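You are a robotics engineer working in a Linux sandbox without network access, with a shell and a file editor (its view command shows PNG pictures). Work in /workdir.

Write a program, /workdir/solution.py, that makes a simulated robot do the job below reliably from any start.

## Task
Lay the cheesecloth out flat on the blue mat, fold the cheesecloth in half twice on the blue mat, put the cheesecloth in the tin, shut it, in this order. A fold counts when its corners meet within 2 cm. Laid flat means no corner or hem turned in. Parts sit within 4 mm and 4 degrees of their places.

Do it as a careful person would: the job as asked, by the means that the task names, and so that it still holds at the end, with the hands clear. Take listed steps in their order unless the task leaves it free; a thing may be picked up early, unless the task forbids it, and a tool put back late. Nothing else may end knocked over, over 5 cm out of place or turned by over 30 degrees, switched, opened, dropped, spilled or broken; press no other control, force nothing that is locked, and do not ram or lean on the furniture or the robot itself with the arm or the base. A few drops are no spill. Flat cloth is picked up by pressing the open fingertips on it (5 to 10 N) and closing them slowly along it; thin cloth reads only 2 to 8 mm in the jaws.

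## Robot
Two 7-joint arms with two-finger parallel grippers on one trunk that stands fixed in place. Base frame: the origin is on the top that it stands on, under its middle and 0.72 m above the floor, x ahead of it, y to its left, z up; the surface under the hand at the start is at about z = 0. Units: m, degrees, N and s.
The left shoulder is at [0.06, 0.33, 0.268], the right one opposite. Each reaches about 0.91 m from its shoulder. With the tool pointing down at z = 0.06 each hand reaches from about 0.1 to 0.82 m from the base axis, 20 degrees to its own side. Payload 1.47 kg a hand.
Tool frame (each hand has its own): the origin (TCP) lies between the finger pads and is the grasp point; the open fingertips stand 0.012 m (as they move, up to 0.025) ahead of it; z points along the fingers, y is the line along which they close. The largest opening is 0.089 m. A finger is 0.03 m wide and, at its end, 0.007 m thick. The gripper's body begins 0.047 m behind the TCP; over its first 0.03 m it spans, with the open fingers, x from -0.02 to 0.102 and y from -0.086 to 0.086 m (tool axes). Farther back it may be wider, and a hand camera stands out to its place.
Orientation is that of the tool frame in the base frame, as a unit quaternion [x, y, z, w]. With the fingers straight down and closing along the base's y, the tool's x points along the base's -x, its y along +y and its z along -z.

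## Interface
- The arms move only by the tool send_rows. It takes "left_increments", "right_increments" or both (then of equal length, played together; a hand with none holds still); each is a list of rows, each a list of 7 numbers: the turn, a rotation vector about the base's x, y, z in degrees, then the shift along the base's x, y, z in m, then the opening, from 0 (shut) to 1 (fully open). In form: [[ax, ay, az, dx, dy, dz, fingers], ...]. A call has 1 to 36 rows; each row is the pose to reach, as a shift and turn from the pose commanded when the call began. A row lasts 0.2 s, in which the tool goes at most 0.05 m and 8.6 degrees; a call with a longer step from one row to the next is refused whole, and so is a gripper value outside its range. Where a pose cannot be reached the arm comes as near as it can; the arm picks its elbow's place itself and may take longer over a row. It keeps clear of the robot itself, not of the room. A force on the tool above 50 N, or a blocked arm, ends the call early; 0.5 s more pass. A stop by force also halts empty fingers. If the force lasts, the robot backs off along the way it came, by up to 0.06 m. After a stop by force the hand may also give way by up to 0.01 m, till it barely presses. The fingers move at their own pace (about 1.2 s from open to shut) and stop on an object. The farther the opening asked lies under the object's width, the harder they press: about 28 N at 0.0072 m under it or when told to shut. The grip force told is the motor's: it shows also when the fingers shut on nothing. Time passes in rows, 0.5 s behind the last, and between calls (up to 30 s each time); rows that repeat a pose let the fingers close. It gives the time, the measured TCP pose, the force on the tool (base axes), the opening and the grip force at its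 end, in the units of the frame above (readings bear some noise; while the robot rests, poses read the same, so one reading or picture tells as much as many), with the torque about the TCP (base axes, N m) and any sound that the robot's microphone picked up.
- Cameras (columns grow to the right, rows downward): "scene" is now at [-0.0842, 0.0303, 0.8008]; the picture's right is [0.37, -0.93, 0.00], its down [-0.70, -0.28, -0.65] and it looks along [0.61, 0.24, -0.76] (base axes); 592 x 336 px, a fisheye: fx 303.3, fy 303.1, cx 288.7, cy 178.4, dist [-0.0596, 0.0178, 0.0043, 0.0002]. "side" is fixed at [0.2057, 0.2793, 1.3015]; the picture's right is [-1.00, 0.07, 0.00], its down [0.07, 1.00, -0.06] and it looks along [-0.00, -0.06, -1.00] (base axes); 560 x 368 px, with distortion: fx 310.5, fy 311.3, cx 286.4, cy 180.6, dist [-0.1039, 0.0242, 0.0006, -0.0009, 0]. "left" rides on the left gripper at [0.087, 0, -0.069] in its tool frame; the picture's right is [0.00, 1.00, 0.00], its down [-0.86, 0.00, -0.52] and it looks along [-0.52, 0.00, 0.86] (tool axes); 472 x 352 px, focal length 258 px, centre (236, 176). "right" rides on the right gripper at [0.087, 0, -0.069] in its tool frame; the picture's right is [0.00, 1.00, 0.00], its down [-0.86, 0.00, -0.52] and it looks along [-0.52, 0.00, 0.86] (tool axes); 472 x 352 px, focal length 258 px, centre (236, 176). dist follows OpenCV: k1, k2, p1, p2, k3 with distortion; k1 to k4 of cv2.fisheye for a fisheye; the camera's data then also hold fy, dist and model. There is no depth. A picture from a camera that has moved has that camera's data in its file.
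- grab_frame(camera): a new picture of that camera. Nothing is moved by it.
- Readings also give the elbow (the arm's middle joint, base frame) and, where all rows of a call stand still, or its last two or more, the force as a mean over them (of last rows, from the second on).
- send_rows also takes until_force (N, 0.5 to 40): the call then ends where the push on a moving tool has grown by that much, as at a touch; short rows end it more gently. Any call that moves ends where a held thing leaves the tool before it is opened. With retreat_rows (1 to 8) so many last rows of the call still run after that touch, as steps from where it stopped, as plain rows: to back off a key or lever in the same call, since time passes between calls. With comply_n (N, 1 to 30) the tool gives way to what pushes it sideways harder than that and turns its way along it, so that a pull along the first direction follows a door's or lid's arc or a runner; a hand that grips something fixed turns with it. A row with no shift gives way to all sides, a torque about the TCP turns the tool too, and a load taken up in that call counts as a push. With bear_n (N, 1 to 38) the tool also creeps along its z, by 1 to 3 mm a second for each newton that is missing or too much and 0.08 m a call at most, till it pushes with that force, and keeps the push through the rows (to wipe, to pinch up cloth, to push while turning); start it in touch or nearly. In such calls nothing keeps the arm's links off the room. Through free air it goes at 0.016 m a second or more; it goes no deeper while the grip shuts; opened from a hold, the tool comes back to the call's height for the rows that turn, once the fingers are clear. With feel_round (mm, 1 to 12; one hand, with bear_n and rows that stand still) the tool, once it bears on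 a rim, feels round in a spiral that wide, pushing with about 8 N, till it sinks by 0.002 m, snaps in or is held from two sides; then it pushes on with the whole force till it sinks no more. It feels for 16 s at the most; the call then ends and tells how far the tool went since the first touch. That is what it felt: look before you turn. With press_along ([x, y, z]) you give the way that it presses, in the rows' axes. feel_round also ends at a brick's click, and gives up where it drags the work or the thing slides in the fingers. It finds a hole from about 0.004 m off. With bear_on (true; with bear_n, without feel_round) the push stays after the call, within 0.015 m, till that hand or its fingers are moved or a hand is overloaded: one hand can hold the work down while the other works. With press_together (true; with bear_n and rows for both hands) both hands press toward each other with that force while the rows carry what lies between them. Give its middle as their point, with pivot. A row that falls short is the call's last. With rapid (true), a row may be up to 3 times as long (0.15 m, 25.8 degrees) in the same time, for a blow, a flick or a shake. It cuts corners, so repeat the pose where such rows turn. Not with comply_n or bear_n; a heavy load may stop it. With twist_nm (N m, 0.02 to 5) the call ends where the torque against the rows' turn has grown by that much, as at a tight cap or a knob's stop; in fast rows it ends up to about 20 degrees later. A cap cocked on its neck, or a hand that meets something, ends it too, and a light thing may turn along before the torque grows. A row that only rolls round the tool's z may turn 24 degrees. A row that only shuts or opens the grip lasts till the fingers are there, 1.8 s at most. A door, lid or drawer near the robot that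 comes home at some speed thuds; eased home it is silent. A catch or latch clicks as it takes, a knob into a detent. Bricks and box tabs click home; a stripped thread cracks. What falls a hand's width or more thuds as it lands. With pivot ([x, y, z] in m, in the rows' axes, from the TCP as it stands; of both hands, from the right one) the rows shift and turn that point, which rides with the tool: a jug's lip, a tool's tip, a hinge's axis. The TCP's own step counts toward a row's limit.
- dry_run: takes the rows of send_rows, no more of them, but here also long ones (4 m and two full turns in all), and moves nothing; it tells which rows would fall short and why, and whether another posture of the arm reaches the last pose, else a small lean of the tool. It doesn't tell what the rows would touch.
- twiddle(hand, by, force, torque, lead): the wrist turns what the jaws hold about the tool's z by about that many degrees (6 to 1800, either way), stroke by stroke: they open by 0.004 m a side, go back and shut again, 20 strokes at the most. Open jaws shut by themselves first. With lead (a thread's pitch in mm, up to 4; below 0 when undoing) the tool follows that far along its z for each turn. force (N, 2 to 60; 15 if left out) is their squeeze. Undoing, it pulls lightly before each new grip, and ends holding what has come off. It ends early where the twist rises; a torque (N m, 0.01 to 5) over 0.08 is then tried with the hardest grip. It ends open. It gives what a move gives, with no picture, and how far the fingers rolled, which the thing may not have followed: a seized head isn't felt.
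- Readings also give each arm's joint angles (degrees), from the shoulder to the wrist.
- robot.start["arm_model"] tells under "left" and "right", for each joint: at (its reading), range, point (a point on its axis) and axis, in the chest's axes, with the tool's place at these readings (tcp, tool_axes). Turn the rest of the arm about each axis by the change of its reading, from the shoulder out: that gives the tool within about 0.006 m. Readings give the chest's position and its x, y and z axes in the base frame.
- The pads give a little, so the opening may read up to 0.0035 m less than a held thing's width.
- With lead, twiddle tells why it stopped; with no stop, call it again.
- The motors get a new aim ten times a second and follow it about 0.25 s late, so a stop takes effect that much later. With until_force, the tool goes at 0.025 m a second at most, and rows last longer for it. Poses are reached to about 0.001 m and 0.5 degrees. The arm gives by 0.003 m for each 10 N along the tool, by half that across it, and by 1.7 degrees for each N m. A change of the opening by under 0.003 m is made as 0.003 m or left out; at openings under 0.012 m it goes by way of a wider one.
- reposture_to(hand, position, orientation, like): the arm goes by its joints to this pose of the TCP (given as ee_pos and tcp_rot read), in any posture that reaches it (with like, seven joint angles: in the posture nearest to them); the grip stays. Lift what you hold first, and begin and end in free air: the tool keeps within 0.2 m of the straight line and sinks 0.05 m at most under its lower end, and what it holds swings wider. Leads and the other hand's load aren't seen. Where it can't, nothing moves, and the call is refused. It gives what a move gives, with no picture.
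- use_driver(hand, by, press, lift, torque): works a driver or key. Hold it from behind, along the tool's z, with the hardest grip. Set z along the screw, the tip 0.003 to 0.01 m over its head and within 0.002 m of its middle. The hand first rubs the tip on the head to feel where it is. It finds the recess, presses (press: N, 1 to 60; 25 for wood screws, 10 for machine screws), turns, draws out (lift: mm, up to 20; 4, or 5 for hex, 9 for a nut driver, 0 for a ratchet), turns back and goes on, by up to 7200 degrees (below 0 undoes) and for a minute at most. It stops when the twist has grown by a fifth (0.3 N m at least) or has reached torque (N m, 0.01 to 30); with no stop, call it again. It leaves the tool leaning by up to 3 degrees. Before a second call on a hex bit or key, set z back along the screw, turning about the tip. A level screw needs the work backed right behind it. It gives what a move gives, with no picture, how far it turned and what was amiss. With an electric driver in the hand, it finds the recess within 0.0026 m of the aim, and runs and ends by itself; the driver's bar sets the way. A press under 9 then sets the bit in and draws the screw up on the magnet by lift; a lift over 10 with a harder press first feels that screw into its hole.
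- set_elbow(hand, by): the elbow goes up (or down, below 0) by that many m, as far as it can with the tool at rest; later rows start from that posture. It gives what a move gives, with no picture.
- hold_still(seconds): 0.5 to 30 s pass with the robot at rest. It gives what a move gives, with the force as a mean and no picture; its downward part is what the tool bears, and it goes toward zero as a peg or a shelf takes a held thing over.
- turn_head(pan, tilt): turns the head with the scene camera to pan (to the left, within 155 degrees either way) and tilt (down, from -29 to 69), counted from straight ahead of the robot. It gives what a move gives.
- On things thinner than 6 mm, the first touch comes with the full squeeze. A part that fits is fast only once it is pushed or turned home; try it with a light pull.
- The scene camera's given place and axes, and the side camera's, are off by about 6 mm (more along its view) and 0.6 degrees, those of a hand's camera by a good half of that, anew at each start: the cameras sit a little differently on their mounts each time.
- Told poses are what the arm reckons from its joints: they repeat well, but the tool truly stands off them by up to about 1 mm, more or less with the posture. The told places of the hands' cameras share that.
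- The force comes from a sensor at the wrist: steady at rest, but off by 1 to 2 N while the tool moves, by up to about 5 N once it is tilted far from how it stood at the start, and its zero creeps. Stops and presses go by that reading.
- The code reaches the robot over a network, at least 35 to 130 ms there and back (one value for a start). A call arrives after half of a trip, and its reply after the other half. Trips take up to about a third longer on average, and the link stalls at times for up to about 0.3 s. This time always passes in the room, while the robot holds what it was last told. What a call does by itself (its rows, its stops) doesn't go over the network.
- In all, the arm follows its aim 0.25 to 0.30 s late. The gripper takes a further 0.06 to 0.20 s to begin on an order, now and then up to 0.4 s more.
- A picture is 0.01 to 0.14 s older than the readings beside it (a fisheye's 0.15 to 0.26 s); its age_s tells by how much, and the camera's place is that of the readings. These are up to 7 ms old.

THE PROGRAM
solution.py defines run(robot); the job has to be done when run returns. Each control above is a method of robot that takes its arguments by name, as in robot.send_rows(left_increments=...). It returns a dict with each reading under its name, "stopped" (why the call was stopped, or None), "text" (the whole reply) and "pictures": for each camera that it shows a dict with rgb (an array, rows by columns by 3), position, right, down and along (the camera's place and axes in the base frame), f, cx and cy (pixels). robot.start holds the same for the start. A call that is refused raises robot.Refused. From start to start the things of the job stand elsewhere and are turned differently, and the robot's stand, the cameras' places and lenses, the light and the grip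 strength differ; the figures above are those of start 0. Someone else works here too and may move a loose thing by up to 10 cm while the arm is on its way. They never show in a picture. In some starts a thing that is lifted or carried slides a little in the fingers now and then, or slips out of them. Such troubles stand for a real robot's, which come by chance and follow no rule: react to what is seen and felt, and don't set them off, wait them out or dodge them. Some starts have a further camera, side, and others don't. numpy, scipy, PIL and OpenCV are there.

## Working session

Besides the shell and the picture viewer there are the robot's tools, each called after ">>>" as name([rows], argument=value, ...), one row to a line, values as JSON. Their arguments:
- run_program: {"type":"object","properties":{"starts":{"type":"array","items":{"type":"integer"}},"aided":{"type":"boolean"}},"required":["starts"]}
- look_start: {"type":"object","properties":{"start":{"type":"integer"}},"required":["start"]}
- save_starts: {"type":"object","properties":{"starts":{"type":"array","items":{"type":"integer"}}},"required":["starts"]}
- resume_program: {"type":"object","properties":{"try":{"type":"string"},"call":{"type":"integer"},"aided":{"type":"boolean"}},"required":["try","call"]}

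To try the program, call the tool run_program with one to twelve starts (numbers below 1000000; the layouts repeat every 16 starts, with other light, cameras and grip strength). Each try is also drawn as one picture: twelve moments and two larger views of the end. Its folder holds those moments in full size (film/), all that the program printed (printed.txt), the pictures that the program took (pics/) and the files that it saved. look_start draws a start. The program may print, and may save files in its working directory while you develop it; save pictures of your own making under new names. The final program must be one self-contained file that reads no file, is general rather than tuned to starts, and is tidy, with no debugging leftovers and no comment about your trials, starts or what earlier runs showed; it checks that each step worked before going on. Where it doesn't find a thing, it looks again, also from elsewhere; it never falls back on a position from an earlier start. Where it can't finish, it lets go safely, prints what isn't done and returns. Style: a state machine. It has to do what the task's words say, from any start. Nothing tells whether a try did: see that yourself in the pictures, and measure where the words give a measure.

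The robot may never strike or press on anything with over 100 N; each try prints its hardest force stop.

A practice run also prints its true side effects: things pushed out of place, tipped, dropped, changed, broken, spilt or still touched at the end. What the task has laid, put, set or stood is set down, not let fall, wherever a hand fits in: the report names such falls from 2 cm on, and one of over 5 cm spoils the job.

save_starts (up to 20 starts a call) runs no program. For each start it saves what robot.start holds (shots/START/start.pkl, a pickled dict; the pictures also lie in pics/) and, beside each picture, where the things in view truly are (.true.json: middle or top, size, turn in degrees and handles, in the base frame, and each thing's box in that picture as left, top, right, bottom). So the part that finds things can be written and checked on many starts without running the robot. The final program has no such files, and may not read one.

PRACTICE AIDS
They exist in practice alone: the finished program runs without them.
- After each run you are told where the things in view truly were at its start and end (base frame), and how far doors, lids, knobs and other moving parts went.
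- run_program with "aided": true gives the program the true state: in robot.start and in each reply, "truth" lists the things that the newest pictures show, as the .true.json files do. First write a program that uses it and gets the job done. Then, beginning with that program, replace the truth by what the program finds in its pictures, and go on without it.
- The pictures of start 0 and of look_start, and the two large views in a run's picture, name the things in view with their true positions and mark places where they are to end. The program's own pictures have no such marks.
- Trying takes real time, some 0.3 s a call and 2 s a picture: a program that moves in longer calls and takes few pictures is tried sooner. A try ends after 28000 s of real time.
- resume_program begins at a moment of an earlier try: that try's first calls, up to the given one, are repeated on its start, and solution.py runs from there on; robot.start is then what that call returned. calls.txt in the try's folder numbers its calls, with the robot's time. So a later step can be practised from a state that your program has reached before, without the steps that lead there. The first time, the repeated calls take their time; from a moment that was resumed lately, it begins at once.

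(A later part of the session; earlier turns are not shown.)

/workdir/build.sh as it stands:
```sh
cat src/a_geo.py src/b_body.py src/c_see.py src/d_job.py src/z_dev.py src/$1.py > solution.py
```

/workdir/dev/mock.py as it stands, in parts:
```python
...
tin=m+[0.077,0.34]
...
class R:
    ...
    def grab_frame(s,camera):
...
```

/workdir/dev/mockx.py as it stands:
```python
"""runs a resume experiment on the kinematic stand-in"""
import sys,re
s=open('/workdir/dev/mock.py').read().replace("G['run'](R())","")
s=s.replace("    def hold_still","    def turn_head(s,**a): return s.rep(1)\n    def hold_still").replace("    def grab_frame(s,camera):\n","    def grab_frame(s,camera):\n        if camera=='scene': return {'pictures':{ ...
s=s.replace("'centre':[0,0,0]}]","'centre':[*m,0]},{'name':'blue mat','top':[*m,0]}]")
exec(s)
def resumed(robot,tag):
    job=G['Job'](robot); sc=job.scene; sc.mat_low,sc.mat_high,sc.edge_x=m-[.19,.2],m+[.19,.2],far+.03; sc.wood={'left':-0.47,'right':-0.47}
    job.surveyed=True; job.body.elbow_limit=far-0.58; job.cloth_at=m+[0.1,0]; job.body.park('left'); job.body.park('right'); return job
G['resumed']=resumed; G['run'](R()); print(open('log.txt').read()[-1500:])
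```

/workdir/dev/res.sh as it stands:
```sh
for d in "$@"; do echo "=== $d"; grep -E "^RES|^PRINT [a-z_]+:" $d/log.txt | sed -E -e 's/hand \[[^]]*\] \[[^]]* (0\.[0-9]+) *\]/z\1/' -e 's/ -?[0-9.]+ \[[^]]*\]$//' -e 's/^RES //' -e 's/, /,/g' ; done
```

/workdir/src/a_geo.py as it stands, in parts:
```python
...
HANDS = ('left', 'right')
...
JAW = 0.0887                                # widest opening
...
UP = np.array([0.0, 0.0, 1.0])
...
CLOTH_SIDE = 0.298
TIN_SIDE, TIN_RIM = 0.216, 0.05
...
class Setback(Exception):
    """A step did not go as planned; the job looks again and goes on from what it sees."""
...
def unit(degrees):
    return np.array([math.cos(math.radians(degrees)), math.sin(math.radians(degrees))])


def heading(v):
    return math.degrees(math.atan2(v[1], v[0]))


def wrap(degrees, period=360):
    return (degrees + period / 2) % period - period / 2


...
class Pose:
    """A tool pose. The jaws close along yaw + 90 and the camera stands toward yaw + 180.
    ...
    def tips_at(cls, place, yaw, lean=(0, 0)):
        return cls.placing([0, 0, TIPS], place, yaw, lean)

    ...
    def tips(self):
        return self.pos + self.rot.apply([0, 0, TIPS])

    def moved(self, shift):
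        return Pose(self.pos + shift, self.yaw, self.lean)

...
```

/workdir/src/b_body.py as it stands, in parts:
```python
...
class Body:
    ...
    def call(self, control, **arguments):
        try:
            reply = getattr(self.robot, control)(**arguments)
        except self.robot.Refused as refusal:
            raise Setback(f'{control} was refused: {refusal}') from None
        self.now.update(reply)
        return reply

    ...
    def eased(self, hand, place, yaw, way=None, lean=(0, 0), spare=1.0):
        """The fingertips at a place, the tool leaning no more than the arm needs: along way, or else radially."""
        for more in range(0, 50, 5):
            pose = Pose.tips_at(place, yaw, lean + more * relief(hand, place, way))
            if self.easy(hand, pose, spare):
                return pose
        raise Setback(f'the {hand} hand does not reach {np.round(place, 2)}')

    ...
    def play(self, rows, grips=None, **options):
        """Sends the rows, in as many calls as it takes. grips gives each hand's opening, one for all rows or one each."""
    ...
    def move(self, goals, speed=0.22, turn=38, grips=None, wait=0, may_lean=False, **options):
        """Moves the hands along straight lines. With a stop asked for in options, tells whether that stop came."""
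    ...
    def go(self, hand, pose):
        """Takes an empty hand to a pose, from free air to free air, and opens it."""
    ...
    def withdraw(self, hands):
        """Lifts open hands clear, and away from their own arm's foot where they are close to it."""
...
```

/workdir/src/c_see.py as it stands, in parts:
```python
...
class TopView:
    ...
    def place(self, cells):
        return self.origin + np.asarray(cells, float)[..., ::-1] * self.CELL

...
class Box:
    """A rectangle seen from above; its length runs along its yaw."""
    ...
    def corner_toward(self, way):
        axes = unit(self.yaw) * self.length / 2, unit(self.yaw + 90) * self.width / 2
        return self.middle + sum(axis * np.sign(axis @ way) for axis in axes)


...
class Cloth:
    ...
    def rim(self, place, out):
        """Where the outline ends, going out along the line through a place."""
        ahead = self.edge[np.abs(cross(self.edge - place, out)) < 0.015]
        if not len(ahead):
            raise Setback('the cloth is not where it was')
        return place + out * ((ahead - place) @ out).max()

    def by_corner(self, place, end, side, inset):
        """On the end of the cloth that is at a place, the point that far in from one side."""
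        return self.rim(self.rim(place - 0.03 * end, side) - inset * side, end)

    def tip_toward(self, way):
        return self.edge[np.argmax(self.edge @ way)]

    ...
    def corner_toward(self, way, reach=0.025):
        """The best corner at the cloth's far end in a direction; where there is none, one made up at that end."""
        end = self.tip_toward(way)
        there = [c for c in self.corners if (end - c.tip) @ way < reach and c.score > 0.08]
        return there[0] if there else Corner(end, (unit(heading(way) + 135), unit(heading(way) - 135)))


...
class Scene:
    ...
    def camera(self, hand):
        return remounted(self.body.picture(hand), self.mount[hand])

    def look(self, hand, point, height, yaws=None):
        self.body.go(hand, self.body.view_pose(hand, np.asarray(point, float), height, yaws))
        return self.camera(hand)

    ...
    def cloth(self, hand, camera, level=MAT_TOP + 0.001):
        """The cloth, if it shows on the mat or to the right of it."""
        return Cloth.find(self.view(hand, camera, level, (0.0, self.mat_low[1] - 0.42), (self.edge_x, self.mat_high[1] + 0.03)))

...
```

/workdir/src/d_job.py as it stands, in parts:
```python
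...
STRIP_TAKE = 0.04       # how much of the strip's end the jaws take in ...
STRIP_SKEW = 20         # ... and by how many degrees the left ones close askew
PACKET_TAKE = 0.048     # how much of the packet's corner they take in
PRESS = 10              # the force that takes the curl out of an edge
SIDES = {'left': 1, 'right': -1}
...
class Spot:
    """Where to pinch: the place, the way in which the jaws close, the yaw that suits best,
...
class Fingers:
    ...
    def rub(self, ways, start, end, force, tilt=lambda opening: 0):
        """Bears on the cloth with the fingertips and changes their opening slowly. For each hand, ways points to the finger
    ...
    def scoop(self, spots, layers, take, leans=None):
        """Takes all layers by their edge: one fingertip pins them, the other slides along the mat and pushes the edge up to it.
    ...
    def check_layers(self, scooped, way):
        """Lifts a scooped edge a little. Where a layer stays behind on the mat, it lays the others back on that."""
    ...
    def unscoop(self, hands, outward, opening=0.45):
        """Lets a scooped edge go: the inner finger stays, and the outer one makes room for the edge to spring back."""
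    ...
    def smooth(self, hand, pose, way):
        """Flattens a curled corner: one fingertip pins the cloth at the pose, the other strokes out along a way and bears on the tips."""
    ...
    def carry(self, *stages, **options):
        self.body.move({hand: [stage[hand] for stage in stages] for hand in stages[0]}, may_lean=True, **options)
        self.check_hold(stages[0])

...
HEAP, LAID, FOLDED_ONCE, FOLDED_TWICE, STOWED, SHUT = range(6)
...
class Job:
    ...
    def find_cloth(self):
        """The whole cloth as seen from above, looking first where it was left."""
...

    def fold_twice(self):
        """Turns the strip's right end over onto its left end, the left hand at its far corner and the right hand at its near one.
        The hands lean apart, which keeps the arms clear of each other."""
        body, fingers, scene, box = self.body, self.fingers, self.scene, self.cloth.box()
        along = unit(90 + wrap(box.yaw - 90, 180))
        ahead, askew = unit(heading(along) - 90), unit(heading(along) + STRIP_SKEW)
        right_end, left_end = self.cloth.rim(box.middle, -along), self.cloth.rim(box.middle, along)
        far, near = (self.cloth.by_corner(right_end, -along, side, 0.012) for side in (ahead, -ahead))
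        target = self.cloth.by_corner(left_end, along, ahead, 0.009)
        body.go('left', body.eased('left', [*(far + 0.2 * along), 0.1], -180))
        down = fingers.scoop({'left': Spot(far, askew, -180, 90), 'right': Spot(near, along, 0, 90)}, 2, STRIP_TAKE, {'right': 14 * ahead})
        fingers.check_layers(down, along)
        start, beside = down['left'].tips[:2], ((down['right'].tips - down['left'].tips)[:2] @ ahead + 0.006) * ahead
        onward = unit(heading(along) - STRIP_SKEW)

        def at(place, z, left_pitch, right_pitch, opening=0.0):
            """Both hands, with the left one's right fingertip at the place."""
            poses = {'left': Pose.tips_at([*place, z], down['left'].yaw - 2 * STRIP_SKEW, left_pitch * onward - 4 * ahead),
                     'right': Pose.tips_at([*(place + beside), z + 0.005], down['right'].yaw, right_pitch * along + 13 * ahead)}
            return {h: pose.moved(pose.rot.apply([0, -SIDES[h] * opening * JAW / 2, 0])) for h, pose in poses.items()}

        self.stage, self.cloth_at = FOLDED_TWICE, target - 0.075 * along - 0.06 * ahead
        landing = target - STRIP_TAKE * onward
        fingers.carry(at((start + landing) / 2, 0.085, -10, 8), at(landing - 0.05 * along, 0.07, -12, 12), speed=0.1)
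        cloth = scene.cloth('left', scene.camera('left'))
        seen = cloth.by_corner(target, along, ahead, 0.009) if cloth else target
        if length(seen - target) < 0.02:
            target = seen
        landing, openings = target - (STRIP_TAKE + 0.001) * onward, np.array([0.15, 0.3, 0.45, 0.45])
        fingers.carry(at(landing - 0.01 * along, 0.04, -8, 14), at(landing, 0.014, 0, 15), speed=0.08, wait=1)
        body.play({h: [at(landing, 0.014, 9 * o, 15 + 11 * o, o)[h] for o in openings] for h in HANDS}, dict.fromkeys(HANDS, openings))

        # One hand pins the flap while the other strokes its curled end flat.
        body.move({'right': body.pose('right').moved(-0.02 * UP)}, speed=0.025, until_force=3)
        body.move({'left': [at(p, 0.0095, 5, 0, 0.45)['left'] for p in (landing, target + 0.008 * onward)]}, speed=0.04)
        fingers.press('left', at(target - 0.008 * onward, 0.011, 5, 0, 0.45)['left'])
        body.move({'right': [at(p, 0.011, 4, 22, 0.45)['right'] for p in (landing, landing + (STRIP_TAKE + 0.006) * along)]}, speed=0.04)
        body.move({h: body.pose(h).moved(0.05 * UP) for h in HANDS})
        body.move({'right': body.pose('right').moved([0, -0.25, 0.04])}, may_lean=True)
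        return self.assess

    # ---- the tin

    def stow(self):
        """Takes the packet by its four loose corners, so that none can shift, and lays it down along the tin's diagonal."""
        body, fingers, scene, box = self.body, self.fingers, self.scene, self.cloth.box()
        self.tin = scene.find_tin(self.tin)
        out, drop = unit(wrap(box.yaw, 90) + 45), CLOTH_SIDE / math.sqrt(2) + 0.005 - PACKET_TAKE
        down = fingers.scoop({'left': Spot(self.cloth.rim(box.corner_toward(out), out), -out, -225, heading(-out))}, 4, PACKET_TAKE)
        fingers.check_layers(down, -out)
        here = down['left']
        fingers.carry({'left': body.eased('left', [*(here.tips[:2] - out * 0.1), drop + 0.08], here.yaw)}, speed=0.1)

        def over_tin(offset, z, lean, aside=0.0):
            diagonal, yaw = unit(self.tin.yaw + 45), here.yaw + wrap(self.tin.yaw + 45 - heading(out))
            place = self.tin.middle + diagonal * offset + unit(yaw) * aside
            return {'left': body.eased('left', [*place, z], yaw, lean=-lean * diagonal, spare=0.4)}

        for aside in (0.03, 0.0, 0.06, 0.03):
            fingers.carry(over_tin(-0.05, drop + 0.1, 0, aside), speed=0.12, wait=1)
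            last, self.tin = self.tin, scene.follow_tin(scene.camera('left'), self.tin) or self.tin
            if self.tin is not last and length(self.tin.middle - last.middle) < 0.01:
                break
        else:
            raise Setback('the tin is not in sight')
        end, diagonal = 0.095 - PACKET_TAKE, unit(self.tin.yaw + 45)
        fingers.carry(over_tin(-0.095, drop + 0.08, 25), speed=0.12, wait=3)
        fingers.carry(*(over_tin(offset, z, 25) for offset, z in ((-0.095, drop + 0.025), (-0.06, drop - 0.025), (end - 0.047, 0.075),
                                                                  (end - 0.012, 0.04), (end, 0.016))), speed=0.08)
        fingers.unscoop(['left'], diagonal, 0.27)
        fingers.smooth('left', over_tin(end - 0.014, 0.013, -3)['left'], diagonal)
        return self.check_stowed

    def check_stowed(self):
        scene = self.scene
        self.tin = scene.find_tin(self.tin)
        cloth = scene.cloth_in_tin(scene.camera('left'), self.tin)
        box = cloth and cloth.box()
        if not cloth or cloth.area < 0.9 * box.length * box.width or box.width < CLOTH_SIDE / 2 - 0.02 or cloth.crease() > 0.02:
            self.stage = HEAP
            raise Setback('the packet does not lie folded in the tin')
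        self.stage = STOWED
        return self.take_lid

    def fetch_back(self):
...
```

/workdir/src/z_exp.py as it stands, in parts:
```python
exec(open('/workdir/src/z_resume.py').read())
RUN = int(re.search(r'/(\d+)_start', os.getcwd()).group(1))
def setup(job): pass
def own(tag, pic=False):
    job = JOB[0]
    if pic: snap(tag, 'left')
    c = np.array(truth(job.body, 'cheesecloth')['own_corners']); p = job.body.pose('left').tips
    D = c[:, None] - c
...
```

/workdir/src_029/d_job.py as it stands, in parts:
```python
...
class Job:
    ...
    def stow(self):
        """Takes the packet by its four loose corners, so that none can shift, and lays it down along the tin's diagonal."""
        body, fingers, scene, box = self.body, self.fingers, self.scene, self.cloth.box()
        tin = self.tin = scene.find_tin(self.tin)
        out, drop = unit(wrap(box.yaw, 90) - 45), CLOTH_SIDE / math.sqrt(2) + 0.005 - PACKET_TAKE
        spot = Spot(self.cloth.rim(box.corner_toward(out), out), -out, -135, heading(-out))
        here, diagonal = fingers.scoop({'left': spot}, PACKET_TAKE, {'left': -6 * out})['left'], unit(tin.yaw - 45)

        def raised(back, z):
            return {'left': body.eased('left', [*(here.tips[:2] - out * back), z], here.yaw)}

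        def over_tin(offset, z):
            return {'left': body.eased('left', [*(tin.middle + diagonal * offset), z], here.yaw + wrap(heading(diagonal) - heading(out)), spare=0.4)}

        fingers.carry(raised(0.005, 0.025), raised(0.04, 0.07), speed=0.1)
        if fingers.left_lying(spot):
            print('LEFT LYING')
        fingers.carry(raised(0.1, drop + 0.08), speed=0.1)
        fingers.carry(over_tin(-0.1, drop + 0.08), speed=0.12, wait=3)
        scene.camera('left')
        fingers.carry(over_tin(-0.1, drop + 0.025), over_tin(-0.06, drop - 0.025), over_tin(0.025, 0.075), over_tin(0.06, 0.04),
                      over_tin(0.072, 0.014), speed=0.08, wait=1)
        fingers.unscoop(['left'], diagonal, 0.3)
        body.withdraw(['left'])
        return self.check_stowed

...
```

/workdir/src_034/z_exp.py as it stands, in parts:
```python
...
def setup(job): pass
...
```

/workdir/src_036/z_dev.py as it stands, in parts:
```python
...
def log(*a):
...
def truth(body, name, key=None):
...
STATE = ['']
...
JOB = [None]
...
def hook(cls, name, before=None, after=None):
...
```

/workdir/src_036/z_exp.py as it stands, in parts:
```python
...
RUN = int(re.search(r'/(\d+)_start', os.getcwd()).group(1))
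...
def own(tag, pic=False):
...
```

```bash
cd /workdir; cat > src/x16.py <<'E'
exec(open('/workdir/src/z_exp.py').read())
def shot(tag):
    b = JOB[0].body; r = b.robot.grab_frame(camera='scene'); cv2.imwrite(f's_{tag}.png', r['pictures']['scene']['rgb'][..., ::-1])
def fold_x(self, V):
    body, fingers, scene, box = self.body, self.fingers, self.scene, self.cloth.box()
    along = unit(90 + wrap(box.yaw - 90, 180))
    ahead, askew = unit(heading(along) - 90), unit(heading(along) + STRIP_SKEW)
    right_end, left_end = self.cloth.rim(box.middle, -along), self.cloth.rim(box.middle, along)
    far, near = (self.cloth.by_corner(right_end, -along, side, 0.012) for side in (ahead, -ahead))
    target = self.cloth.by_corner(left_end, along, ahead, 0.009)
    body.go('left', body.eased('left', [*(far + 0.2 * along), 0.1], -180))
    down = fingers.scoop({'left': Spot(far, askew, -180, 90), 'right': Spot(near, along, 0, 90)}, 2, STRIP_TAKE, {'right': 14 * ahead}); own('scooped')
    start, beside = down['left'].tips[:2], ((down['right'].tips - down['left'].tips)[:2] @ ahead + 0.006) * ahead
    onward = unit(heading(along) - STRIP_SKEW)
    def at(place, z, left_pitch, right_pitch, opening=0.0):
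        poses = {'left': Pose.tips_at([*place, z], down['left'].yaw - 2 * STRIP_SKEW, left_pitch * onward - 4 * ahead),
                 'right': Pose.tips_at([*(place + beside), z + 0.005], down['right'].yaw, right_pitch * along + 13 * ahead)}
        return {h: pose.moved(pose.rot.apply([0, -SIDES[h] * opening * JAW / 2, 0])) for h, pose in poses.items()}
    self.stage, self.cloth_at = FOLDED_TWICE, target - 0.075 * along - 0.06 * ahead
    landing = target - (STRIP_TAKE + 0.001) * onward; openings = np.array([0.15, 0.3, 0.45, 0.45])
    P = -45 if V == 'A' else 0
    fingers.carry({h: p.moved([*(0.005 * along), 0.02]) for h, p in down.items()}, {h: p.moved([*(0.04 * along), 0.055]) for h, p in down.items()}, speed=0.1)
    fingers.carry(at((start + landing) / 2, 0.085, P / 2 - 10, 8), at(landing - 0.05 * along, 0.07, P - 12, 12), speed=0.1)
    fingers.carry(at(landing - 0.01 * along, 0.04, P - 8, 14), at(landing, 0.016 if P else 0.014, P, 15), speed=0.08, wait=1); own('land')
    body.play({h: [at(landing, 0.016 if P else 0.014, P + 9 * o, 15 + 11 * o, o)[h] for o in openings] for h in HANDS}, dict.fromkeys(HANDS, openings)); own('open')
    body.move({'right': [at(p, 0.011, 4, 22, 0.45)['right'] for p in (landing, landing + (STRIP_TAKE + 0.006) * along)]}, speed=0.04)
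    if P: body.move({'left': body.pose('left').moved([*(0.03 * onward), 0.01])})
    body.move({h: body.pose(h).moved(0.05 * UP) for h in HANDS})
    body.move({'right': body.pose('right').moved([0, -0.25, 0.04])}, may_lean=True); own('up')
    yaw = down['left'].yaw - 2 * STRIP_SKEW
    def knead(back, out, shut, out2):
        pose = Pose.tips_at([*(target - back * onward), 0.012], yaw)
        body.move({'left': pose.moved(0.04 * UP)}, grips={'left': 0.0}, wait=2); body.move({'left': pose}, speed=0.05)
        fingers.rub({'left': -onward}, 0.0, out, 7); own('stroked')
        if shut is not None:
            fingers.rub({'left': -onward}, out, shut, 7); own('humped')
            fingers.rub({'left': -onward}, shut, out2, 5); own('restroked')
        body.move({'left': body.pose('left').moved(0.04 * UP)}); own('kneaded')
    if V == 'A': knead(0.06, 0.5, None, 0)
    if V == 'W': knead(0.06, 0.5, 0.0, 0.55)
    if V == 'X': knead(0.075, 0.6, 0.0, 0.66)
def stow_c(self, out0, take):
    body, fingers, scene, box = self.body, self.fingers, self.scene, self.cloth.box()
    self.tin = Box(np.array(truth(body, 'blue mat')['top'][:2]) + [0.077, 0.34], 0, TIN_SIDE, TIN_SIDE)
    out, drop = unit(wrap(box.yaw, 90) + out0), CLOTH_SIDE / math.sqrt(2) + 0.005 - take
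    down = fingers.scoop({'left': Spot(self.cloth.rim(box.corner_toward(out), out), -out, -180, heading(-out))}, 4, take); own('scooped')
    here = down['left']
    fingers.carry({'left': body.eased('left', [*(here.tips[:2] - out * 0.1), drop + 0.08], here.yaw)}, speed=0.1); own('lifted'); shot('lifted')
    def over_tin(offset, z, lean):
        diagonal, yaw = unit(self.tin.yaw + out0), here.yaw + wrap(self.tin.yaw + out0 - heading(out))
        return {'left': body.eased('left', [*(self.tin.middle + diagonal * offset), z], yaw, lean=-lean * diagonal, spare=0.4)}
    end, diagonal = 0.1 - take, unit(self.tin.yaw + out0)
    fingers.carry(over_tin(-0.095, drop + 0.08, 15), speed=0.12, wait=3); own('over')
    fingers.carry(*(over_tin(offset, z, 15) for offset, z in ((-0.095, drop + 0.025), (-0.06, drop - 0.025))), speed=0.08); own('touch')
    fingers.carry(*(over_tin(offset, z, 15) for offset, z in ((end - 0.047, 0.075), (end - 0.012, 0.04), (end, 0.016))), speed=0.08); own('land')
    fingers.unscoop(['left'], diagonal, 0.3); body.withdraw(['left']); own('freed')
    scene.look('left', self.tin.middle, 0.3); own('end')
def _run(robot):
    job = self = resumed(robot, '037'); job.stage = FOLDED_ONCE; STATE[0] = 'x'
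    job.body.call('turn_head', pan=25, tilt=55)
    V = 'WAX'[RUN % 3]; log('RES', V)
    try:
        job.cloth = job.find_cloth(); own('strip')
        fold_x(job, V)
        STATE[0] = 'assess'; job.cloth = job.find_cloth(); own('packet'); STATE[0] = 'x'
        stow_c(job, -135, 0.04)
    finally:
        os.system('sh /workdir/dev/res.sh . | cut -c1-130 >> printed.txt')
E
sh build.sh x16; for v in 0 1 2; do sed -i "s/^RUN = .*/RUN = int(os.environ.get('RUNV') or re.search(r'\/(\\\\d+)_start', os.getcwd()).group(1))/" src/z_exp.py; RUNV=$v python3 dev/mockx.py 183 2>&1 | tail -3 | cut -c1-200; done; head -2 src/z_exp.py
```

```text
RES end hand [0.336 0.606 0.187] [0.422 0.66  0.01 ] [[0, 0, 0], [0, 0, 0], [0, 0, 0]] 2D 0 3D 0 g 0.0887 0.0887 0.0 [0.0, 0.0, 0.0]
PRINT ['x'] 2

RES end hand [0.336 0.606 0.187] [0.422 0.66  0.01 ] [[0, 0, 0], [0, 0, 0], [0, 0, 0]] 2D 0 3D 0 g 0.0887 0.0887 0.0 [0.0, 0.0, 0.0]
PRINT ['x'] 2

RES end hand [0.336 0.606 0.187] [0.422 0.66  0.01 ] [[0, 0, 0], [0, 0, 0], [0, 0, 0]] 2D 0 3D 0 g 0.0887 0.0887 0.0 [0.0, 0.0, 0.0]
PRINT ['x'] 2

exec(open('/workdir/src/z_resume.py').read())
RUN = int(os.environ.get('RUNV') or re.search(r'/(\d+)_start', os.getcwd()).group(1))
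```

>>> resume_program(try="037_start183", call=77, aided=true)

```text
start 183: the program ran to its end; ended at 241 s after 41 calls; force stops 0; side effects: none; picture: runs/039_start183/film.png
truly, at the start (base frame, m): cheesecloth middle [0.321, -0.179, 0.015], its own corners [[0.231, -0.191, 0.003], [0.227, -0.106, 0.001], [0.303, -0.061, 0.001], [0.462, -0.235, 0.001]], 35% lying open; blue mat top [0.275, 0.25, 0.003], turned 90.0 degrees; tin top [0.352, 0.59, 0.004], turned 90.0 degrees; tin lid middle [0.025, 0.585, 0.02], turned 125.0 degrees; tin middle [0.352, 0.59, 0.025], turned 90.0 degrees
truly, at the end (base frame, m): cheesecloth middle [0.353, 0.589, 0.012], its own corners [[0.398, 0.603, 0.005], [0.401, 0.642, 0.005], [0.421, 0.662, 0.012], [0.423, 0.656, 0.019]], 25% lying open; blue mat top [0.275, 0.25, 0.003], turned 90.0 degrees; tin top [0.352, 0.59, 0.004], turned 90.0 degrees; tin lid middle [0.025, 0.585, 0.02], turned 125.0 degrees; tin middle [0.352, 0.59, 0.025], turned 90.0 degrees
['x'] 250
rip z0.004 [[12,-3,1],[13,-299,2],[7,-298,0]] 2D 299 3D 299 g 0.0888 0.0888
scooped z0.004 [[12,-3,1],[-3,-259,2],[-13,-262,0]] 2D 262 3D 262 g 0.0044 0.0036
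land z0.004 [[12,-4,1],[-6,-43,12],[-15,-39,8]] 2D 44 3D 45 g 0.0036 0.0032
open z0.004 [[12,-4,1],[-2,-4,28],[-16,-39,10]] 2D 45 3D 46 g 0.0396 0.0396
up z0.004 [[11,-6,1],[8,7,11],[-20,-23,13]] 2D 41 3D 41 g 0.0396 0.0396
stroked z0.004 [[11,-6,0],[9,8,11],[-9,-3,8]] 2D 21 3D 22 g 0.0449 0.0396
humped z0.004 [[11,-6,1],[11,5,9],[-21,-32,11]] 2D 49 3D 49 g 0.0036 0.0396
restroked z0.004 [[12,-7,1],[12,5,10],[-9,0,2]] 2D 22 3D 23 g 0.0488 0.0396
kneaded z0.004 [[12,-6,1],[12,6,12],[-8,-6,16]] 2D 23 3D 25 g 0.0488 0.0396
packet z0.004 [[12,-6,1],[12,6,12],[-8,-6,16]] 2D 23 3D 25 g 0.0888 0.0888
scooped z0.004 [[11,-6,1],[11,6,12],[-9,-4,14]] 2D 22 3D 24 g 0.0036 0.0888
lifted z0.096 [[12,7,-2],[37,20,3],[46,24,10]] 2D 52 3D 53 g 0.0036 0.0888
over z0.095 [[11,15,-1],[36,31,6],[39,37,13]] 2D 54 3D 55 g 0.0036 0.0888
touch z0.005 [[4,26,0],[35,48,0],[37,54,4]] 2D 65 3D 66 g 0.0036 0.0888
land z0.005 [[2,38,0],[21,58,7],[23,54,16]] 2D 62 3D 62 g 0.0036 0.0888
freed z0.005 [[3,39,0],[23,59,7],[25,53,14]] 2D 63 3D 64 g 0.0268 0.0888
end z0.005 [[3,39,0],[23,59,7],[25,53,14]] 2D 63 3D 64 g 0.0888 0.0888
```

>>> resume_program(try="037_start183", call=77, aided=true)

```text
start 183: the program ran to its end; ended at 239 s after 39 calls; force stops 0; side effects: none; picture: runs/040_start183/film.png
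truly, at the start (base frame, m): cheesecloth middle [0.321, -0.179, 0.015], its own corners [[0.231, -0.191, 0.003], [0.227, -0.106, 0.001], [0.303, -0.061, 0.001], [0.462, -0.235, 0.001]], 35% lying open; blue mat top [0.275, 0.25, 0.003], turned 90.0 degrees; tin top [0.352, 0.59, 0.004], turned 90.0 degrees; tin lid middle [0.025, 0.585, 0.02], turned 125.0 degrees; tin middle [0.352, 0.59, 0.025], turned 90.0 degrees
truly, at the end (base frame, m): cheesecloth middle [0.346, 0.603, 0.014], its own corners [[0.377, 0.63, 0.005], [0.383, 0.65, 0.005], [0.403, 0.669, 0.009], [0.399, 0.668, 0.024]], 24% lying open; blue mat top [0.275, 0.25, 0.003], turned 90.0 degrees; tin top [0.352, 0.59, 0.004], turned 90.0 degrees; tin lid middle [0.025, 0.585, 0.02], turned 125.0 degrees; tin middle [0.352, 0.59, 0.025], turned 90.0 degrees
['x'] 286
rip z0.004 [[12,-3,1],[13,-299,2],[7,-298,0]] 2D 299 3D 299 g 0.0888 0.0888
scooped z0.004 [[12,-3,1],[-2,-260,2],[-19,-266,0]] 2D 267 3D 267 g 0.0036 0.0032
land z0.004 [[11,-3,1],[-6,-35,13],[-23,-32,11]] 2D 45 3D 46 g 0.0032 0.0032
open z0.004 [[11,-3,3],[0,-29,34],[-17,-32,22]] 2D 40 3D 45 g 0.0404 0.0396
up z0.004 [[12,-2,1],[12,-10,14],[-13,-27,15]] 2D 35 3D 38 g 0.0412 0.0396
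stroked z0.004 [[11,-1,1],[11,-7,13],[-11,-24,14]] 2D 32 3D 34 g 0.042 0.0396
kneaded z0.004 [[12,-1,1],[12,-7,13],[-11,-25,14]] 2D 33 3D 36 g 0.0445 0.0396
packet z0.004 [[12,-1,1],[12,-7,13],[-11,-25,14]] 2D 33 3D 36 g 0.0884 0.0884
scooped z0.004 [[12,-1,1],[12,-6,12],[-11,-25,14]] 2D 33 3D 36 g 0.0036 0.0884
lifted z0.086 [[9,6,-3],[31,6,9],[40,13,22]] 2D 42 3D 47 g 0.0032 0.0884
over z0.088 [[10,8,-2],[32,3,10],[41,9,24]] 2D 42 3D 48 g 0.0032 0.0884
touch z0.005 [[13,15,0],[50,17,0],[52,25,9]] 2D 58 3D 58 g 0.0032 0.0884
land z0.005 [[7,22,0],[25,39,9],[21,36,23]] 2D 46 3D 48 g 0.0032 0.0884
freed z0.005 [[6,20,0],[26,39,4],[22,38,19]] 2D 47 3D 48 g 0.0268 0.0884
end z0.005 [[6,20,0],[26,39,4],[22,38,19]] 2D 47 3D 48 g 0.0888 0.0884
```

```bash
cd /workdir; sh dev/res.sh runs/039_* runs/040_* | cut -c1-150
```

```text
=== runs/039_start183
W
strip z0.004 [[12,-3,1],[13,-299,2],[7,-298,0]] 2D 299 3D 299 g 0.0888 0.0888
scooped z0.004 [[12,-3,1],[-3,-259,2],[-13,-262,0]] 2D 262 3D 262 g 0.0044 0.0036
land z0.004 [[12,-4,1],[-6,-43,12],[-15,-39,8]] 2D 44 3D 45 g 0.0036 0.0032
open z0.004 [[12,-4,1],[-2,-4,28],[-16,-39,10]] 2D 45 3D 46 g 0.0396 0.0396
up z0.004 [[11,-6,1],[8,7,11],[-20,-23,13]] 2D 41 3D 41 g 0.0396 0.0396
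stroked z0.004 [[11,-6,0],[9,8,11],[-9,-3,8]] 2D 21 3D 22 g 0.0449 0.0396
humped z0.004 [[11,-6,1],[11,5,9],[-21,-32,11]] 2D 49 3D 49 g 0.0036 0.0396
restroked z0.004 [[12,-7,1],[12,5,10],[-9,0,2]] 2D 22 3D 23 g 0.0488 0.0396
kneaded z0.004 [[12,-6,1],[12,6,12],[-8,-6,16]] 2D 23 3D 25 g 0.0488 0.0396
packet z0.004 [[12,-6,1],[12,6,12],[-8,-6,16]] 2D 23 3D 25 g 0.0888 0.0888
scooped z0.004 [[11,-6,1],[11,6,12],[-9,-4,14]] 2D 22 3D 24 g 0.0036 0.0888
lifted z0.096 [[12,7,-2],[37,20,3],[46,24,10]] 2D 52 3D 53 g 0.0036 0.0888
over z0.095 [[11,15,-1],[36,31,6],[39,37,13]] 2D 54 3D 55 g 0.0036 0.0888
touch z0.005 [[4,26,0],[35,48,0],[37,54,4]] 2D 65 3D 66 g 0.0036 0.0888
land z0.005 [[2,38,0],[21,58,7],[23,54,16]] 2D 62 3D 62 g 0.0036 0.0888
freed z0.005 [[3,39,0],[23,59,7],[25,53,14]] 2D 63 3D 64 g 0.0268 0.0888
end z0.005 [[3,39,0],[23,59,7],[25,53,14]] 2D 63 3D 64 g 0.0888 0.0888
=== runs/040_start183
A
strip z0.004 [[12,-3,1],[13,-299,2],[7,-298,0]] 2D 299 3D 299 g 0.0888 0.0888
scooped z0.004 [[12,-3,1],[-2,-260,2],[-19,-266,0]] 2D 267 3D 267 g 0.0036 0.0032
land z0.004 [[11,-3,1],[-6,-35,13],[-23,-32,11]] 2D 45 3D 46 g 0.0032 0.0032
open z0.004 [[11,-3,3],[0,-29,34],[-17,-32,22]] 2D 40 3D 45 g 0.0404 0.0396
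up z0.004 [[12,-2,1],[12,-10,14],[-13,-27,15]] 2D 35 3D 38 g 0.0412 0.0396
stroked z0.004 [[11,-1,1],[11,-7,13],[-11,-24,14]] 2D 32 3D 34 g 0.042 0.0396
kneaded z0.004 [[12,-1,1],[12,-7,13],[-11,-25,14]] 2D 33 3D 36 g 0.0445 0.0396
packet z0.004 [[12,-1,1],[12,-7,13],[-11,-25,14]] 2D 33 3D 36 g 0.0884 0.0884
scooped z0.004 [[12,-1,1],[12,-6,12],[-11,-25,14]] 2D 33 3D 36 g 0.0036 0.0884
lifted z0.086 [[9,6,-3],[31,6,9],[40,13,22]] 2D 42 3D 47 g 0.0032 0.0884
over z0.088 [[10,8,-2],[32,3,10],[41,9,24]] 2D 42 3D 48 g 0.0032 0.0884
touch z0.005 [[13,15,0],[50,17,0],[52,25,9]] 2D 58 3D 58 g 0.0032 0.0884
land z0.005 [[7,22,0],[25,39,9],[21,36,23]] 2D 46 3D 48 g 0.0032 0.0884
freed z0.005 [[6,20,0],[26,39,4],[22,38,19]] 2D 47 3D 48 g 0.0268 0.0884
end z0.005 [[6,20,0],[26,39,4],[22,38,19]] 2D 47 3D 48 g 0.0888 0.0884
```

```bash
cd /workdir; cp -r src src_040; python3 - <<'E'
s=open('src/d_job.py').read()
a=s.index("    def fold_twice(self):"); b=s.index("    # ---- the tin")
new='''    def fold_twice(self):
        """Lifts the strip by its right end, lays its free half down the other way round, and brings the held end back onto that.
        Corners that are not turned over in the jaws do not curl up. The hands lean apart, which keeps the arms clear of each other."""
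        body, fingers, scene, box = self.body, self.fingers, self.scene, self.cloth.box()
        along = unit(90 + wrap(box.yaw - 90, 180))
        ahead, end = unit(heading(along) - 90), self.cloth.rim(box.middle, -along)
        far, near = (self.cloth.by_corner(end, -along, side, 0.012) for side in (ahead, -ahead))
        body.go('left', body.eased('left', [*(far + 0.2 * along), 0.1], -180))
        down = fingers.scoop({'left': Spot(far, along, -180, 90), 'right': Spot(near + RIGHT_IN * along, along, 0, 90)}, 2, STRIP_TAKE,
                             {'right': 14 * ahead})
        fingers.check_layers(down, along)
        apart = (down['left'].tips - down['right'].tips)[:2] @ ahead - 0.004

        def at(place, z, pitch=0.0, turn=0.0):
            """Both hands, with the left one's fingertips at a place."""
            side, left = unit(turn), unit(turn + 90)
            return {'left': Pose.tips_at([*place, z], turn - 180, pitch * left - 4 * side),
                    'right': Pose.tips_at([*(place - apart * side + RIGHT_IN * left * (z < 0.05)), z + 0.004 - RIGHT_IN * (z > 0.1)], turn, 7 * left + 14 * side)}

        def over(y, z, pitch):
            return at(np.array([min(scene.mat_high[0], 0.47) - 0.05, scene.mat_low[1] + y]), z, pitch)

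        self.stage, self.cloth_at = FOLDED_TWICE, np.array([min(scene.mat_high[0], 0.47) - 0.1, scene.mat_low[1] + 0.12])
        fingers.carry(over(0.1, 0.2, -8), over(0.02, 0.28, -8), over(0.0, 0.285, -8), speed=0.12, wait=3)
        fingers.carry(over(0.03, 0.265, -8), over(0.13, 0.2, -12), over(0.22, 0.12, -16), over(0.255, 0.085, -18), speed=0.1)
        fingers.carry(over(0.19, 0.105, -12), over(0.13, 0.085, -4), speed=0.1)
        cloth = scene.cloth('left', scene.camera('left'))
        if cloth is None:
            raise Setback('the cloth is not in sight')
        target = cloth.by_corner(cloth.tip_toward(unit(-45)) - [0.02, 0], unit(-90), unit(0), 0.012)
        landing = target + [0, STRIP_TAKE + 0.007]
        fingers.carry(at(landing + [0, 0.02], 0.049), at(landing, 0.012, 3), speed=0.08, wait=1)
        fingers.unscoop(HANDS, unit(-90))
        body.move({h: body.pose(h).moved(0.05 * UP) for h in HANDS})
        body.move({'right': body.pose('right').moved([0, -0.2, 0.04])}, may_lean=True)
        self.target = target
        return self.assess

'''
s=s[:a]+new+s[b:]
s=s.replace("STRIP_SKEW = 20         # ... and by how many degrees the left ones close askew\n","RIGHT_IN = 0.012\n")
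s=s.replace("out, drop = unit(wrap(box.yaw, 90) + 45),","out, drop = unit(wrap(box.yaw, 90) - 45),").replace("-out, -225, heading(-out))}, 4, PACKET_TAKE)","-out, -135, heading(-out))}, 4, PACKET_TAKE)")
s=s.replace("unit(self.tin.yaw + 45), here.yaw + wrap(self.tin.yaw + 45 - heading(out))","unit(self.tin.yaw - 45), here.yaw + wrap(self.tin.yaw - 45 - heading(out))").replace("0.095 - PACKET_TAKE, unit(self.tin.yaw + 45)","0.095 - PACKET_TAKE, unit(self.tin.yaw - 45)")
s=s.replace("        fingers.smooth('left', over_tin(end - 0.014, 0.013, -3)['left'], diagonal)\n","        self.stage = STOWED\n        body.withdraw(['left'])\n")
open('src/d_job.py','w').write(s)
E
cat > src/x17.py <<'E'
exec(open('/workdir/src/z_exp.py').read())
def late(): return STATE[0] in ('fold_twice', 'stow')
hook(Job, 'fold_twice', before=lambda s: own('strip'), after=lambda s, r: (own('folded'), log('RES target', s.target)))
hook(Fingers, 'rub', after=lambda s, r, ways, a, b, *_: late() and own('rub ' + ''.join(h[0] for h in ways)))
hook(Fingers, 'carry', after=lambda s, r, *a: late() and own('carry'))
hook(Fingers, 'unscoop', after=lambda s, r, *a: own('freed'))
def _run(robot):
    job = self = resumed(robot, '037'); job.stage = FOLDED_ONCE; STATE[0] = 'x'
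    try:
        job.cloth = job.find_cloth()
        job.fold_twice()
        STATE[0] = 'assess'; job.cloth = job.find_cloth(); own('packet')
        job.stow(); own('end'); job.scene.look('left', job.tin.middle, 0.3)
    finally:
        os.system('sh /workdir/dev/res.sh . | cut -c1-130 >> printed.txt')
E
sh build.sh x17; for n in 183 177 180 189; do python3 dev/mockx.py $n 2>&1 | tail -4 | cut -c1-200; done; cat dev/mock.py
```

```text
sol.Setback: the cloth is not in sight

PRINT ['fold_twice'] 1

sol.Setback: the cloth is not in sight

PRINT ['fold_twice'] 1

sol.Setback: the cloth is not in sight

PRINT ['fold_twice'] 1

sol.Setback: the cloth is not in sight

PRINT ['fold_twice'] 1

"""kinematic stand-in for the robot: draws rough pictures, checks that the program runs"""
import sys,pickle,os,numpy as np,glob,json,types,cv2
from scipy.spatial.transform import Rotation
src=open('/workdir/solution.py').read()
n=int(sys.argv[1]); os.makedirs(f'/tmp/mock/000_start{n}',exist_ok=True); os.chdir(f'/tmp/mock/000_start{n}')
for f in glob.glob('*'): os.remove(f)
mod=types.ModuleType('sol'); sys.modules['sol']=mod; G=mod.__dict__; exec(src,G)
T={}
for f in glob.glob(f'/workdir/shots/{n%16}/pics/*.true.json'):
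    for t in json.load(open(f))['things']: T.setdefault(t['name'],{}).update(t)
U=G['unit']; m=np.array(T['blue mat']['top'][:2]); far=m[0]+0.19
tin=m+[0.077,0.34]
LID={'c':np.array(T['tin lid']['centre'][:2]) if 'tin lid' in T else np.array([0.05,0.62]),'yaw':T.get('tin lid',{}).get('yaw',30),'top':0.018}
class R:
    class Refused(Exception): pass
    def __init__(s):
        s.start=pickle.load(open(f'/workdir/shots/{n%16}/start.pkl','rb')); s.start['truth']=[{'name':'cheesecloth','own_corners':[[*(tin+0.07),0.01]]*4,'centre':[0,0,0]}]
        s.now=dict(s.start); s.m={h:G['ArmModel'](h,s.start['arm_model'][h],np.array(s.start['chest position'])) for h in G['HANDS']}
    def rep(s,dt,stopped=None): s.now['time']+=dt; return {**s.now,'text':'','stopped':stopped,'pictures':{}}
    def set(s,h,p,r,like=None):
        P=types.SimpleNamespace(pos=p,rot=r); s.now[h+'_joint angles']=s.m[h].solve(like or s.now[h+'_joint angles'],P,8)[0].tolist()
        s.now[h+'_ee_pos']=p.tolist(); s.now[h+'_tcp_rot']=r.as_quat().tolist()
    def send_rows(s,**a):
        st=G['STATE'][0]; stopped=None
        for h in G['HANDS']:
            rows=a.get(h+'_increments')
            if not rows: continue
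            if 'until_force' in a: rows=rows[:max(1,len(rows)*(1 if st=='lay' else 2)//3)]; stopped='touch'
            assert len(rows)<=36; p0=np.array(s.now[h+'_ee_pos']); r0=Rotation.from_quat(s.now[h+'_tcp_rot']); last=(p0,r0)
            for row in rows:
                p,r=p0+row[3:6],Rotation.from_rotvec(row[:3],degrees=True)*r0
                assert np.linalg.norm(p-last[0])<=0.05 and np.degrees((r*last[1].inv()).magnitude())<=8.6 and 0<=row[6]<=1,row
                s.set(h,p,r); last=(p,r); s.now[h+'_finger_gap']=max(0.011 if st in('take_lid','shut') else 0.003,row[6]*0.0887)
            k=len(rows)
        return s.rep(k*0.2+0.6,stopped)
    def hold_still(s,seconds): return s.rep(seconds)
    def reposture_to(s,hand,position,orientation,like): s.set(hand,np.array(position),Rotation.from_quat(orientation),like); return s.rep(3)
    def grab_frame(s,camera):
        r=s.rep(0.1); job=G['JOB'][0]; st=G['STATE'][0]
        rot=Rotation.from_quat(s.now[camera+'_tcp_rot']); cam=dict(position=np.array(s.now[camera+'_ee_pos'])+rot.apply([0.087,0,-0.069]),right=rot.apply([0,1,0]),down=rot.apply([-0.856,0,-0.517]),along=rot.apply([-0.517,0,0.856]),f=258.4,cx=236,cy=176)
        v,u=np.mgrid[:352*2,:472*2]; px=np.c_[u.ravel(),v.ravel()]/2-0.25; img=np.zeros((len(px),3),np.uint8); img[:]=(120,120,125)
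        def poly(p,c,z=0.003):
            q=G['on_level'](cam,px,z); p=np.array(p); s_=np.array([G['cross'](b-a,q-a) for a,b in zip(p,np.roll(p,-1,0))])
            img[((s_>0).all(0)|(s_<0).all(0))]=c
        sq=np.array([[1,1],[-1,1],[-1,-1],[1,-1]]); rs=lambda c,y,a,b: c+(sq*[a,b])@np.array([U(y),U(y+90)])
        poly(rs([far+.03-1,0],0,1,2),(170,140,95),0); poly(m+sq*[0.19,0.2],(55,85,150))
        x=np.clip(far-0.12,0.32,0.38); A=np.array(T['cheesecloth']['own_corners'][3][:2]); d=G['heading'](A-T['cheesecloth']['centre'][:2])
        c=np.array([max(far-0.022-0.149,0.16+0.125),m[1]-0.025])
        shape={'take_trailing_corner':np.array([[x,-0.27],[x+0.09,0.0],[x,0.09],[x-0.09,0]]),
          'take_side_corner':np.array([[far,-0.21],[far,0.18],[far-0.21,-0.02]])}.get(st)
        if shape is None: shape=[np.array([A,A+0.11*U(d+135),A+0.2*U(d+160),A+0.22*U(d+180),A+0.2*U(d+200),A+0.11*U(d+225)]),c+sq*0.149,[min(far,.47)-.088,c[1]]+sq*[0.077,0.149],[min(far,.47)-.088,c[1]+.075]+sq*0.076,0][min(job.stage,3)]
        intin=st in('check_stowed','take_lid','shut','check_shut')
        if not intin and not (st in('fold_twice','stow') and s.now['left_finger_gap']<0.01): poly(shape,(190,180,140),0.004)
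        poly(tin+sq*0.107,(175,178,185),0.05)
        if intin: poly(tin+sq*0.076,(190,180,140),0.014)
        L=LID if st!='check_shut' else {'c':tin,'yaw':90,'top':0.053}
        poly(rs(L['c'],L['yaw'],.112,.112),(175,178,185),L['top']); poly(rs(L['c'],L['yaw'],.04,.007),(30,70,160),L['top']+0.02)
        cam['rgb']=cv2.resize(img.reshape(704,944,3),(472,352),interpolation=cv2.INTER_AREA); r['pictures']={camera:cam}
        return r
G['run'](R())
```

```bash
cd /workdir; python3 - <<'E'
s=open('dev/mock.py').read()
s=s.replace("[min(far,.47)-.088,c[1]+.075]+sq*0.076,0]","[min(far,.47)-.095,m[1]-0.08]+sq*0.076,0]")
s=s.replace("not (st in('fold_twice','stow') and s.now['left_finger_gap']<0.01)","not (st in('fold_twice','stow') and s.now['left_finger_gap']<0.01 and (st=='stow' or job.stage==2))")
open('dev/mock.py','w').write(s)
E
for n in 183 177 180 189; do python3 dev/mockx.py $n 2>&1 | tail -4 | cut -c1-200; done; grep room /tmp/mock/000_start189/log.txt | sort | head -3
```

```text
RES end hand [0.393 0.548 0.111] [0.422 0.66  0.01 ] [[0, 0, 0], [0, 0, 0], [0, 0, 0]] 2D 0 3D 0 g 0.023949 0.0887 0.0 [0.0, 0.0, 0.0]
78.4 pic 10 stow own [[np.float64(0.42200000000000004), np.float64(0.6600000000000001), 0.01], [np.float64(0.42200000000000004), np.float64(0.6600000000000001), 0.01], [np.float64(0.42200000000000004)
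PRINT ['stow'] 3

RES end hand [0.343 0.548 0.111] [0.372 0.66  0.01 ] [[0, 0, 0], [0, 0, 0], [0, 0, 0]] 2D 0 3D 0 g 0.023949 0.0887 0.0 [0.0, 0.0, 0.0]
78.6 pic 10 stow own [[np.float64(0.372), np.float64(0.6600000000000001), 0.01], [np.float64(0.372), np.float64(0.6600000000000001), 0.01], [np.float64(0.372), np.float64(0.6600000000000001), 0.01], [
PRINT ['stow'] 3

RES end hand [0.443 0.548 0.111] [0.472 0.66  0.01 ] [[0, 0, 0], [0, 0, 0], [0, 0, 0]] 2D 0 3D 0 g 0.023949 0.0887 0.0 [0.0, 0.0, 0.0]
78.4 pic 10 stow own [[np.float64(0.47200000000000003), np.float64(0.6600000000000001), 0.01], [np.float64(0.47200000000000003), np.float64(0.6600000000000001), 0.01], [np.float64(0.47200000000000003)
PRINT ['stow'] 3

RES end hand [0.394 0.446 0.111] [0.422 0.56  0.01 ] [[0, 0, 0], [0, 0, 0], [0, 0, 0]] 2D 0 3D 0 g 0.023949 0.0887 0.0 [0.0, 0.0, 0.0]
76.8 pic 10 stow own [[np.float64(0.42200000000000004), np.float64(0.56), 0.01], [np.float64(0.42200000000000004), np.float64(0.56), 0.01], [np.float64(0.42200000000000004), np.float64(0.56), 0.01], [
PRINT ['stow'] 3
```

>>> resume_program(try="037_start183", call=77, aided=true)

```text
start 183: the program ran to its end; ended at 246 s after 43 calls; force stops 0; side effects: none; picture: runs/041_start183/film.png
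truly, at the start (base frame, m): cheesecloth middle [0.321, -0.179, 0.015], its own corners [[0.231, -0.191, 0.003], [0.227, -0.106, 0.001], [0.303, -0.061, 0.001], [0.462, -0.235, 0.001]], 35% lying open; blue mat top [0.275, 0.25, 0.003], turned 90.0 degrees; tin top [0.352, 0.59, 0.004], turned 90.0 degrees; tin lid middle [0.025, 0.585, 0.02], turned 125.0 degrees; tin middle [0.352, 0.59, 0.025], turned 90.0 degrees
truly, at the end (base frame, m): cheesecloth middle [0.347, 0.605, 0.012], its own corners [[0.409, 0.529, 0.014], [0.413, 0.549, 0.014], [0.416, 0.54, 0.016], [0.411, 0.543, 0.012]], 26% lying open; blue mat top [0.275, 0.25, 0.003], turned 90.0 degrees; tin top [0.352, 0.59, 0.004], turned 90.0 degrees; tin lid middle [0.025, 0.585, 0.02], turned 125.0 degrees; tin middle [0.352, 0.59, 0.025], turned 90.0 degrees
['stow'] 340
0.004 [[12,-3,1],[13,-299,2],[7,-298,0]] 2D 299 3D 299 g 0.0888 0.0888
rub lr z0.004 [[12,-3,1],[10,-259,1],[2,-259,0]] 2D 259 3D 259 g 0.0036 0.004
carry z0.017 [[7,-1,6],[6,3,268],[-2,2,267]] 2D 9 3D 268 g 0.0029 0.004
carry z0.009 [[9,15,-5],[4,223,76],[-5,222,76]] 2D 223 3D 236 g 0.0029 0.004
carry z0.009 [[9,15,-5],[5,97,76],[-4,96,75]] 2D 97 3D 123 g 0.0029 0.004
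carry z0.009 [[9,15,-5],[6,44,4],[-2,43,3]] 2D 44 3D 45 g 0.0029 0.004
freed z0.011 [[9,15,-7],[9,29,1],[-6,19,-2]] 2D 30 3D 30 g 0.04 0.0396
folded z0.011 [[9,15,-7],[9,29,1],[-6,19,-2]] 2D 30 3D 30 g 0.04 0.0396
target [0.418  0.0768]
packet z0.011 [[9,15,-7],[9,29,1],[-6,19,-2]] 2D 30 3D 30 g 0.0884 0.0888
rub l z0.014 [[11,14,-8],[10,8,5],[7,9,-4]] 2D 18 3D 20 g 0.0036 0.0888
carry z0.257 [[30,-8,-79],[9,8,5],[8,8,-5]] 2D 31 3D 88 g 0.0036 0.0888
carry z0.277 [[92,-60,-222],[9,9,5],[9,9,-5]] 2D 110 3D 251 g 0.0036 0.0888
carry z0.279 [[89,-51,-226],[9,9,4],[9,9,-5]] 2D 103 3D 251 g 0.0036 0.0888
carry z0.255 [[71,-52,-232],[11,7,5],[7,10,-4]] 2D 89 3D 251 g 0.0036 0.0888
carry z0.025 [[29,1,-12],[10,7,5],[7,10,-4]] 2D 29 3D 31 g 0.0036 0.0888
freed z0.03 [[11,14,-16],[10,8,0],[7,10,-7]] 2D 18 3D 24 g 0.0237 0.0888
end z0.014 [[4,20,0],[7,11,2],[2,14,-2]] 2D 20 3D 20 g 0.0237 0.0888
```

```bash
cd /workdir; ls runs/041_start183/; cat dev/mont.py; cd dev; python3 mont.py '041_*' 2>&1 | tail -3
```

```text
calls.txt
film
film.png
log.txt
moves.txt
p001_x_left.pkl
p002_fold_twice_left.pkl
p003_fold_twice_left.pkl
p004_fold_twice_left.pkl
p005_assess_left.pkl
p006_stow_left.pkl
p007_stow_left.pkl
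p008_stow_left.pkl
p009_stow_left.pkl
p010_stow_left.pkl
p011_stow_left.pkl
pics
printed.txt
solution.py
import sys, glob, pickle
from PIL import Image, ImageDraw
def mont(files, out, cols=3, scale=1.0):
    ims=[]
    for f in files:
        if f.endswith('.pkl'): im=Image.fromarray(pickle.load(open(f,'rb'))[0]['rgb'])
        else: im=Image.open(f).convert('RGB')
        if scale!=1: im=im.resize((int(im.width*scale),int(im.height*scale)),Image.LANCZOS)
        ImageDraw.Draw(im).text((3,3),'/'.join(f.split('/')[-3:]).replace('runs/','').replace('pics/',''),fill=(255,0,0)); ims.append(im)
    w=max(i.width for i in ims); h=max(i.height for i in ims)
    cols=min(cols,len(ims))
    W=Image.new('RGB',(w*cols,h*((len(ims)+cols-1)//cols)))
    for i,im in enumerate(ims): W.paste(im,((i%cols)*w,(i//cols)*h))
    W.save(out)
if __name__=='__main__':
    mont(sys.argv[4:], sys.argv[1], int(sys.argv[2]), float(sys.argv[3]))
    mont(sys.argv[4:], sys.argv[1], int(sys.argv[2]), float(sys.argv[3]))
                                        ~~~~~~~~^^^
IndexError: list index out of range
```

```bash
cd /workdir; python3 dev/mont.py /tmp/m1.png 3 1 runs/041_start183/p00[1-5]*.pkl runs/041_start183/p00[789]*.pkl runs/041_start183/p011*.pkl
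```

```text
(no output)
```

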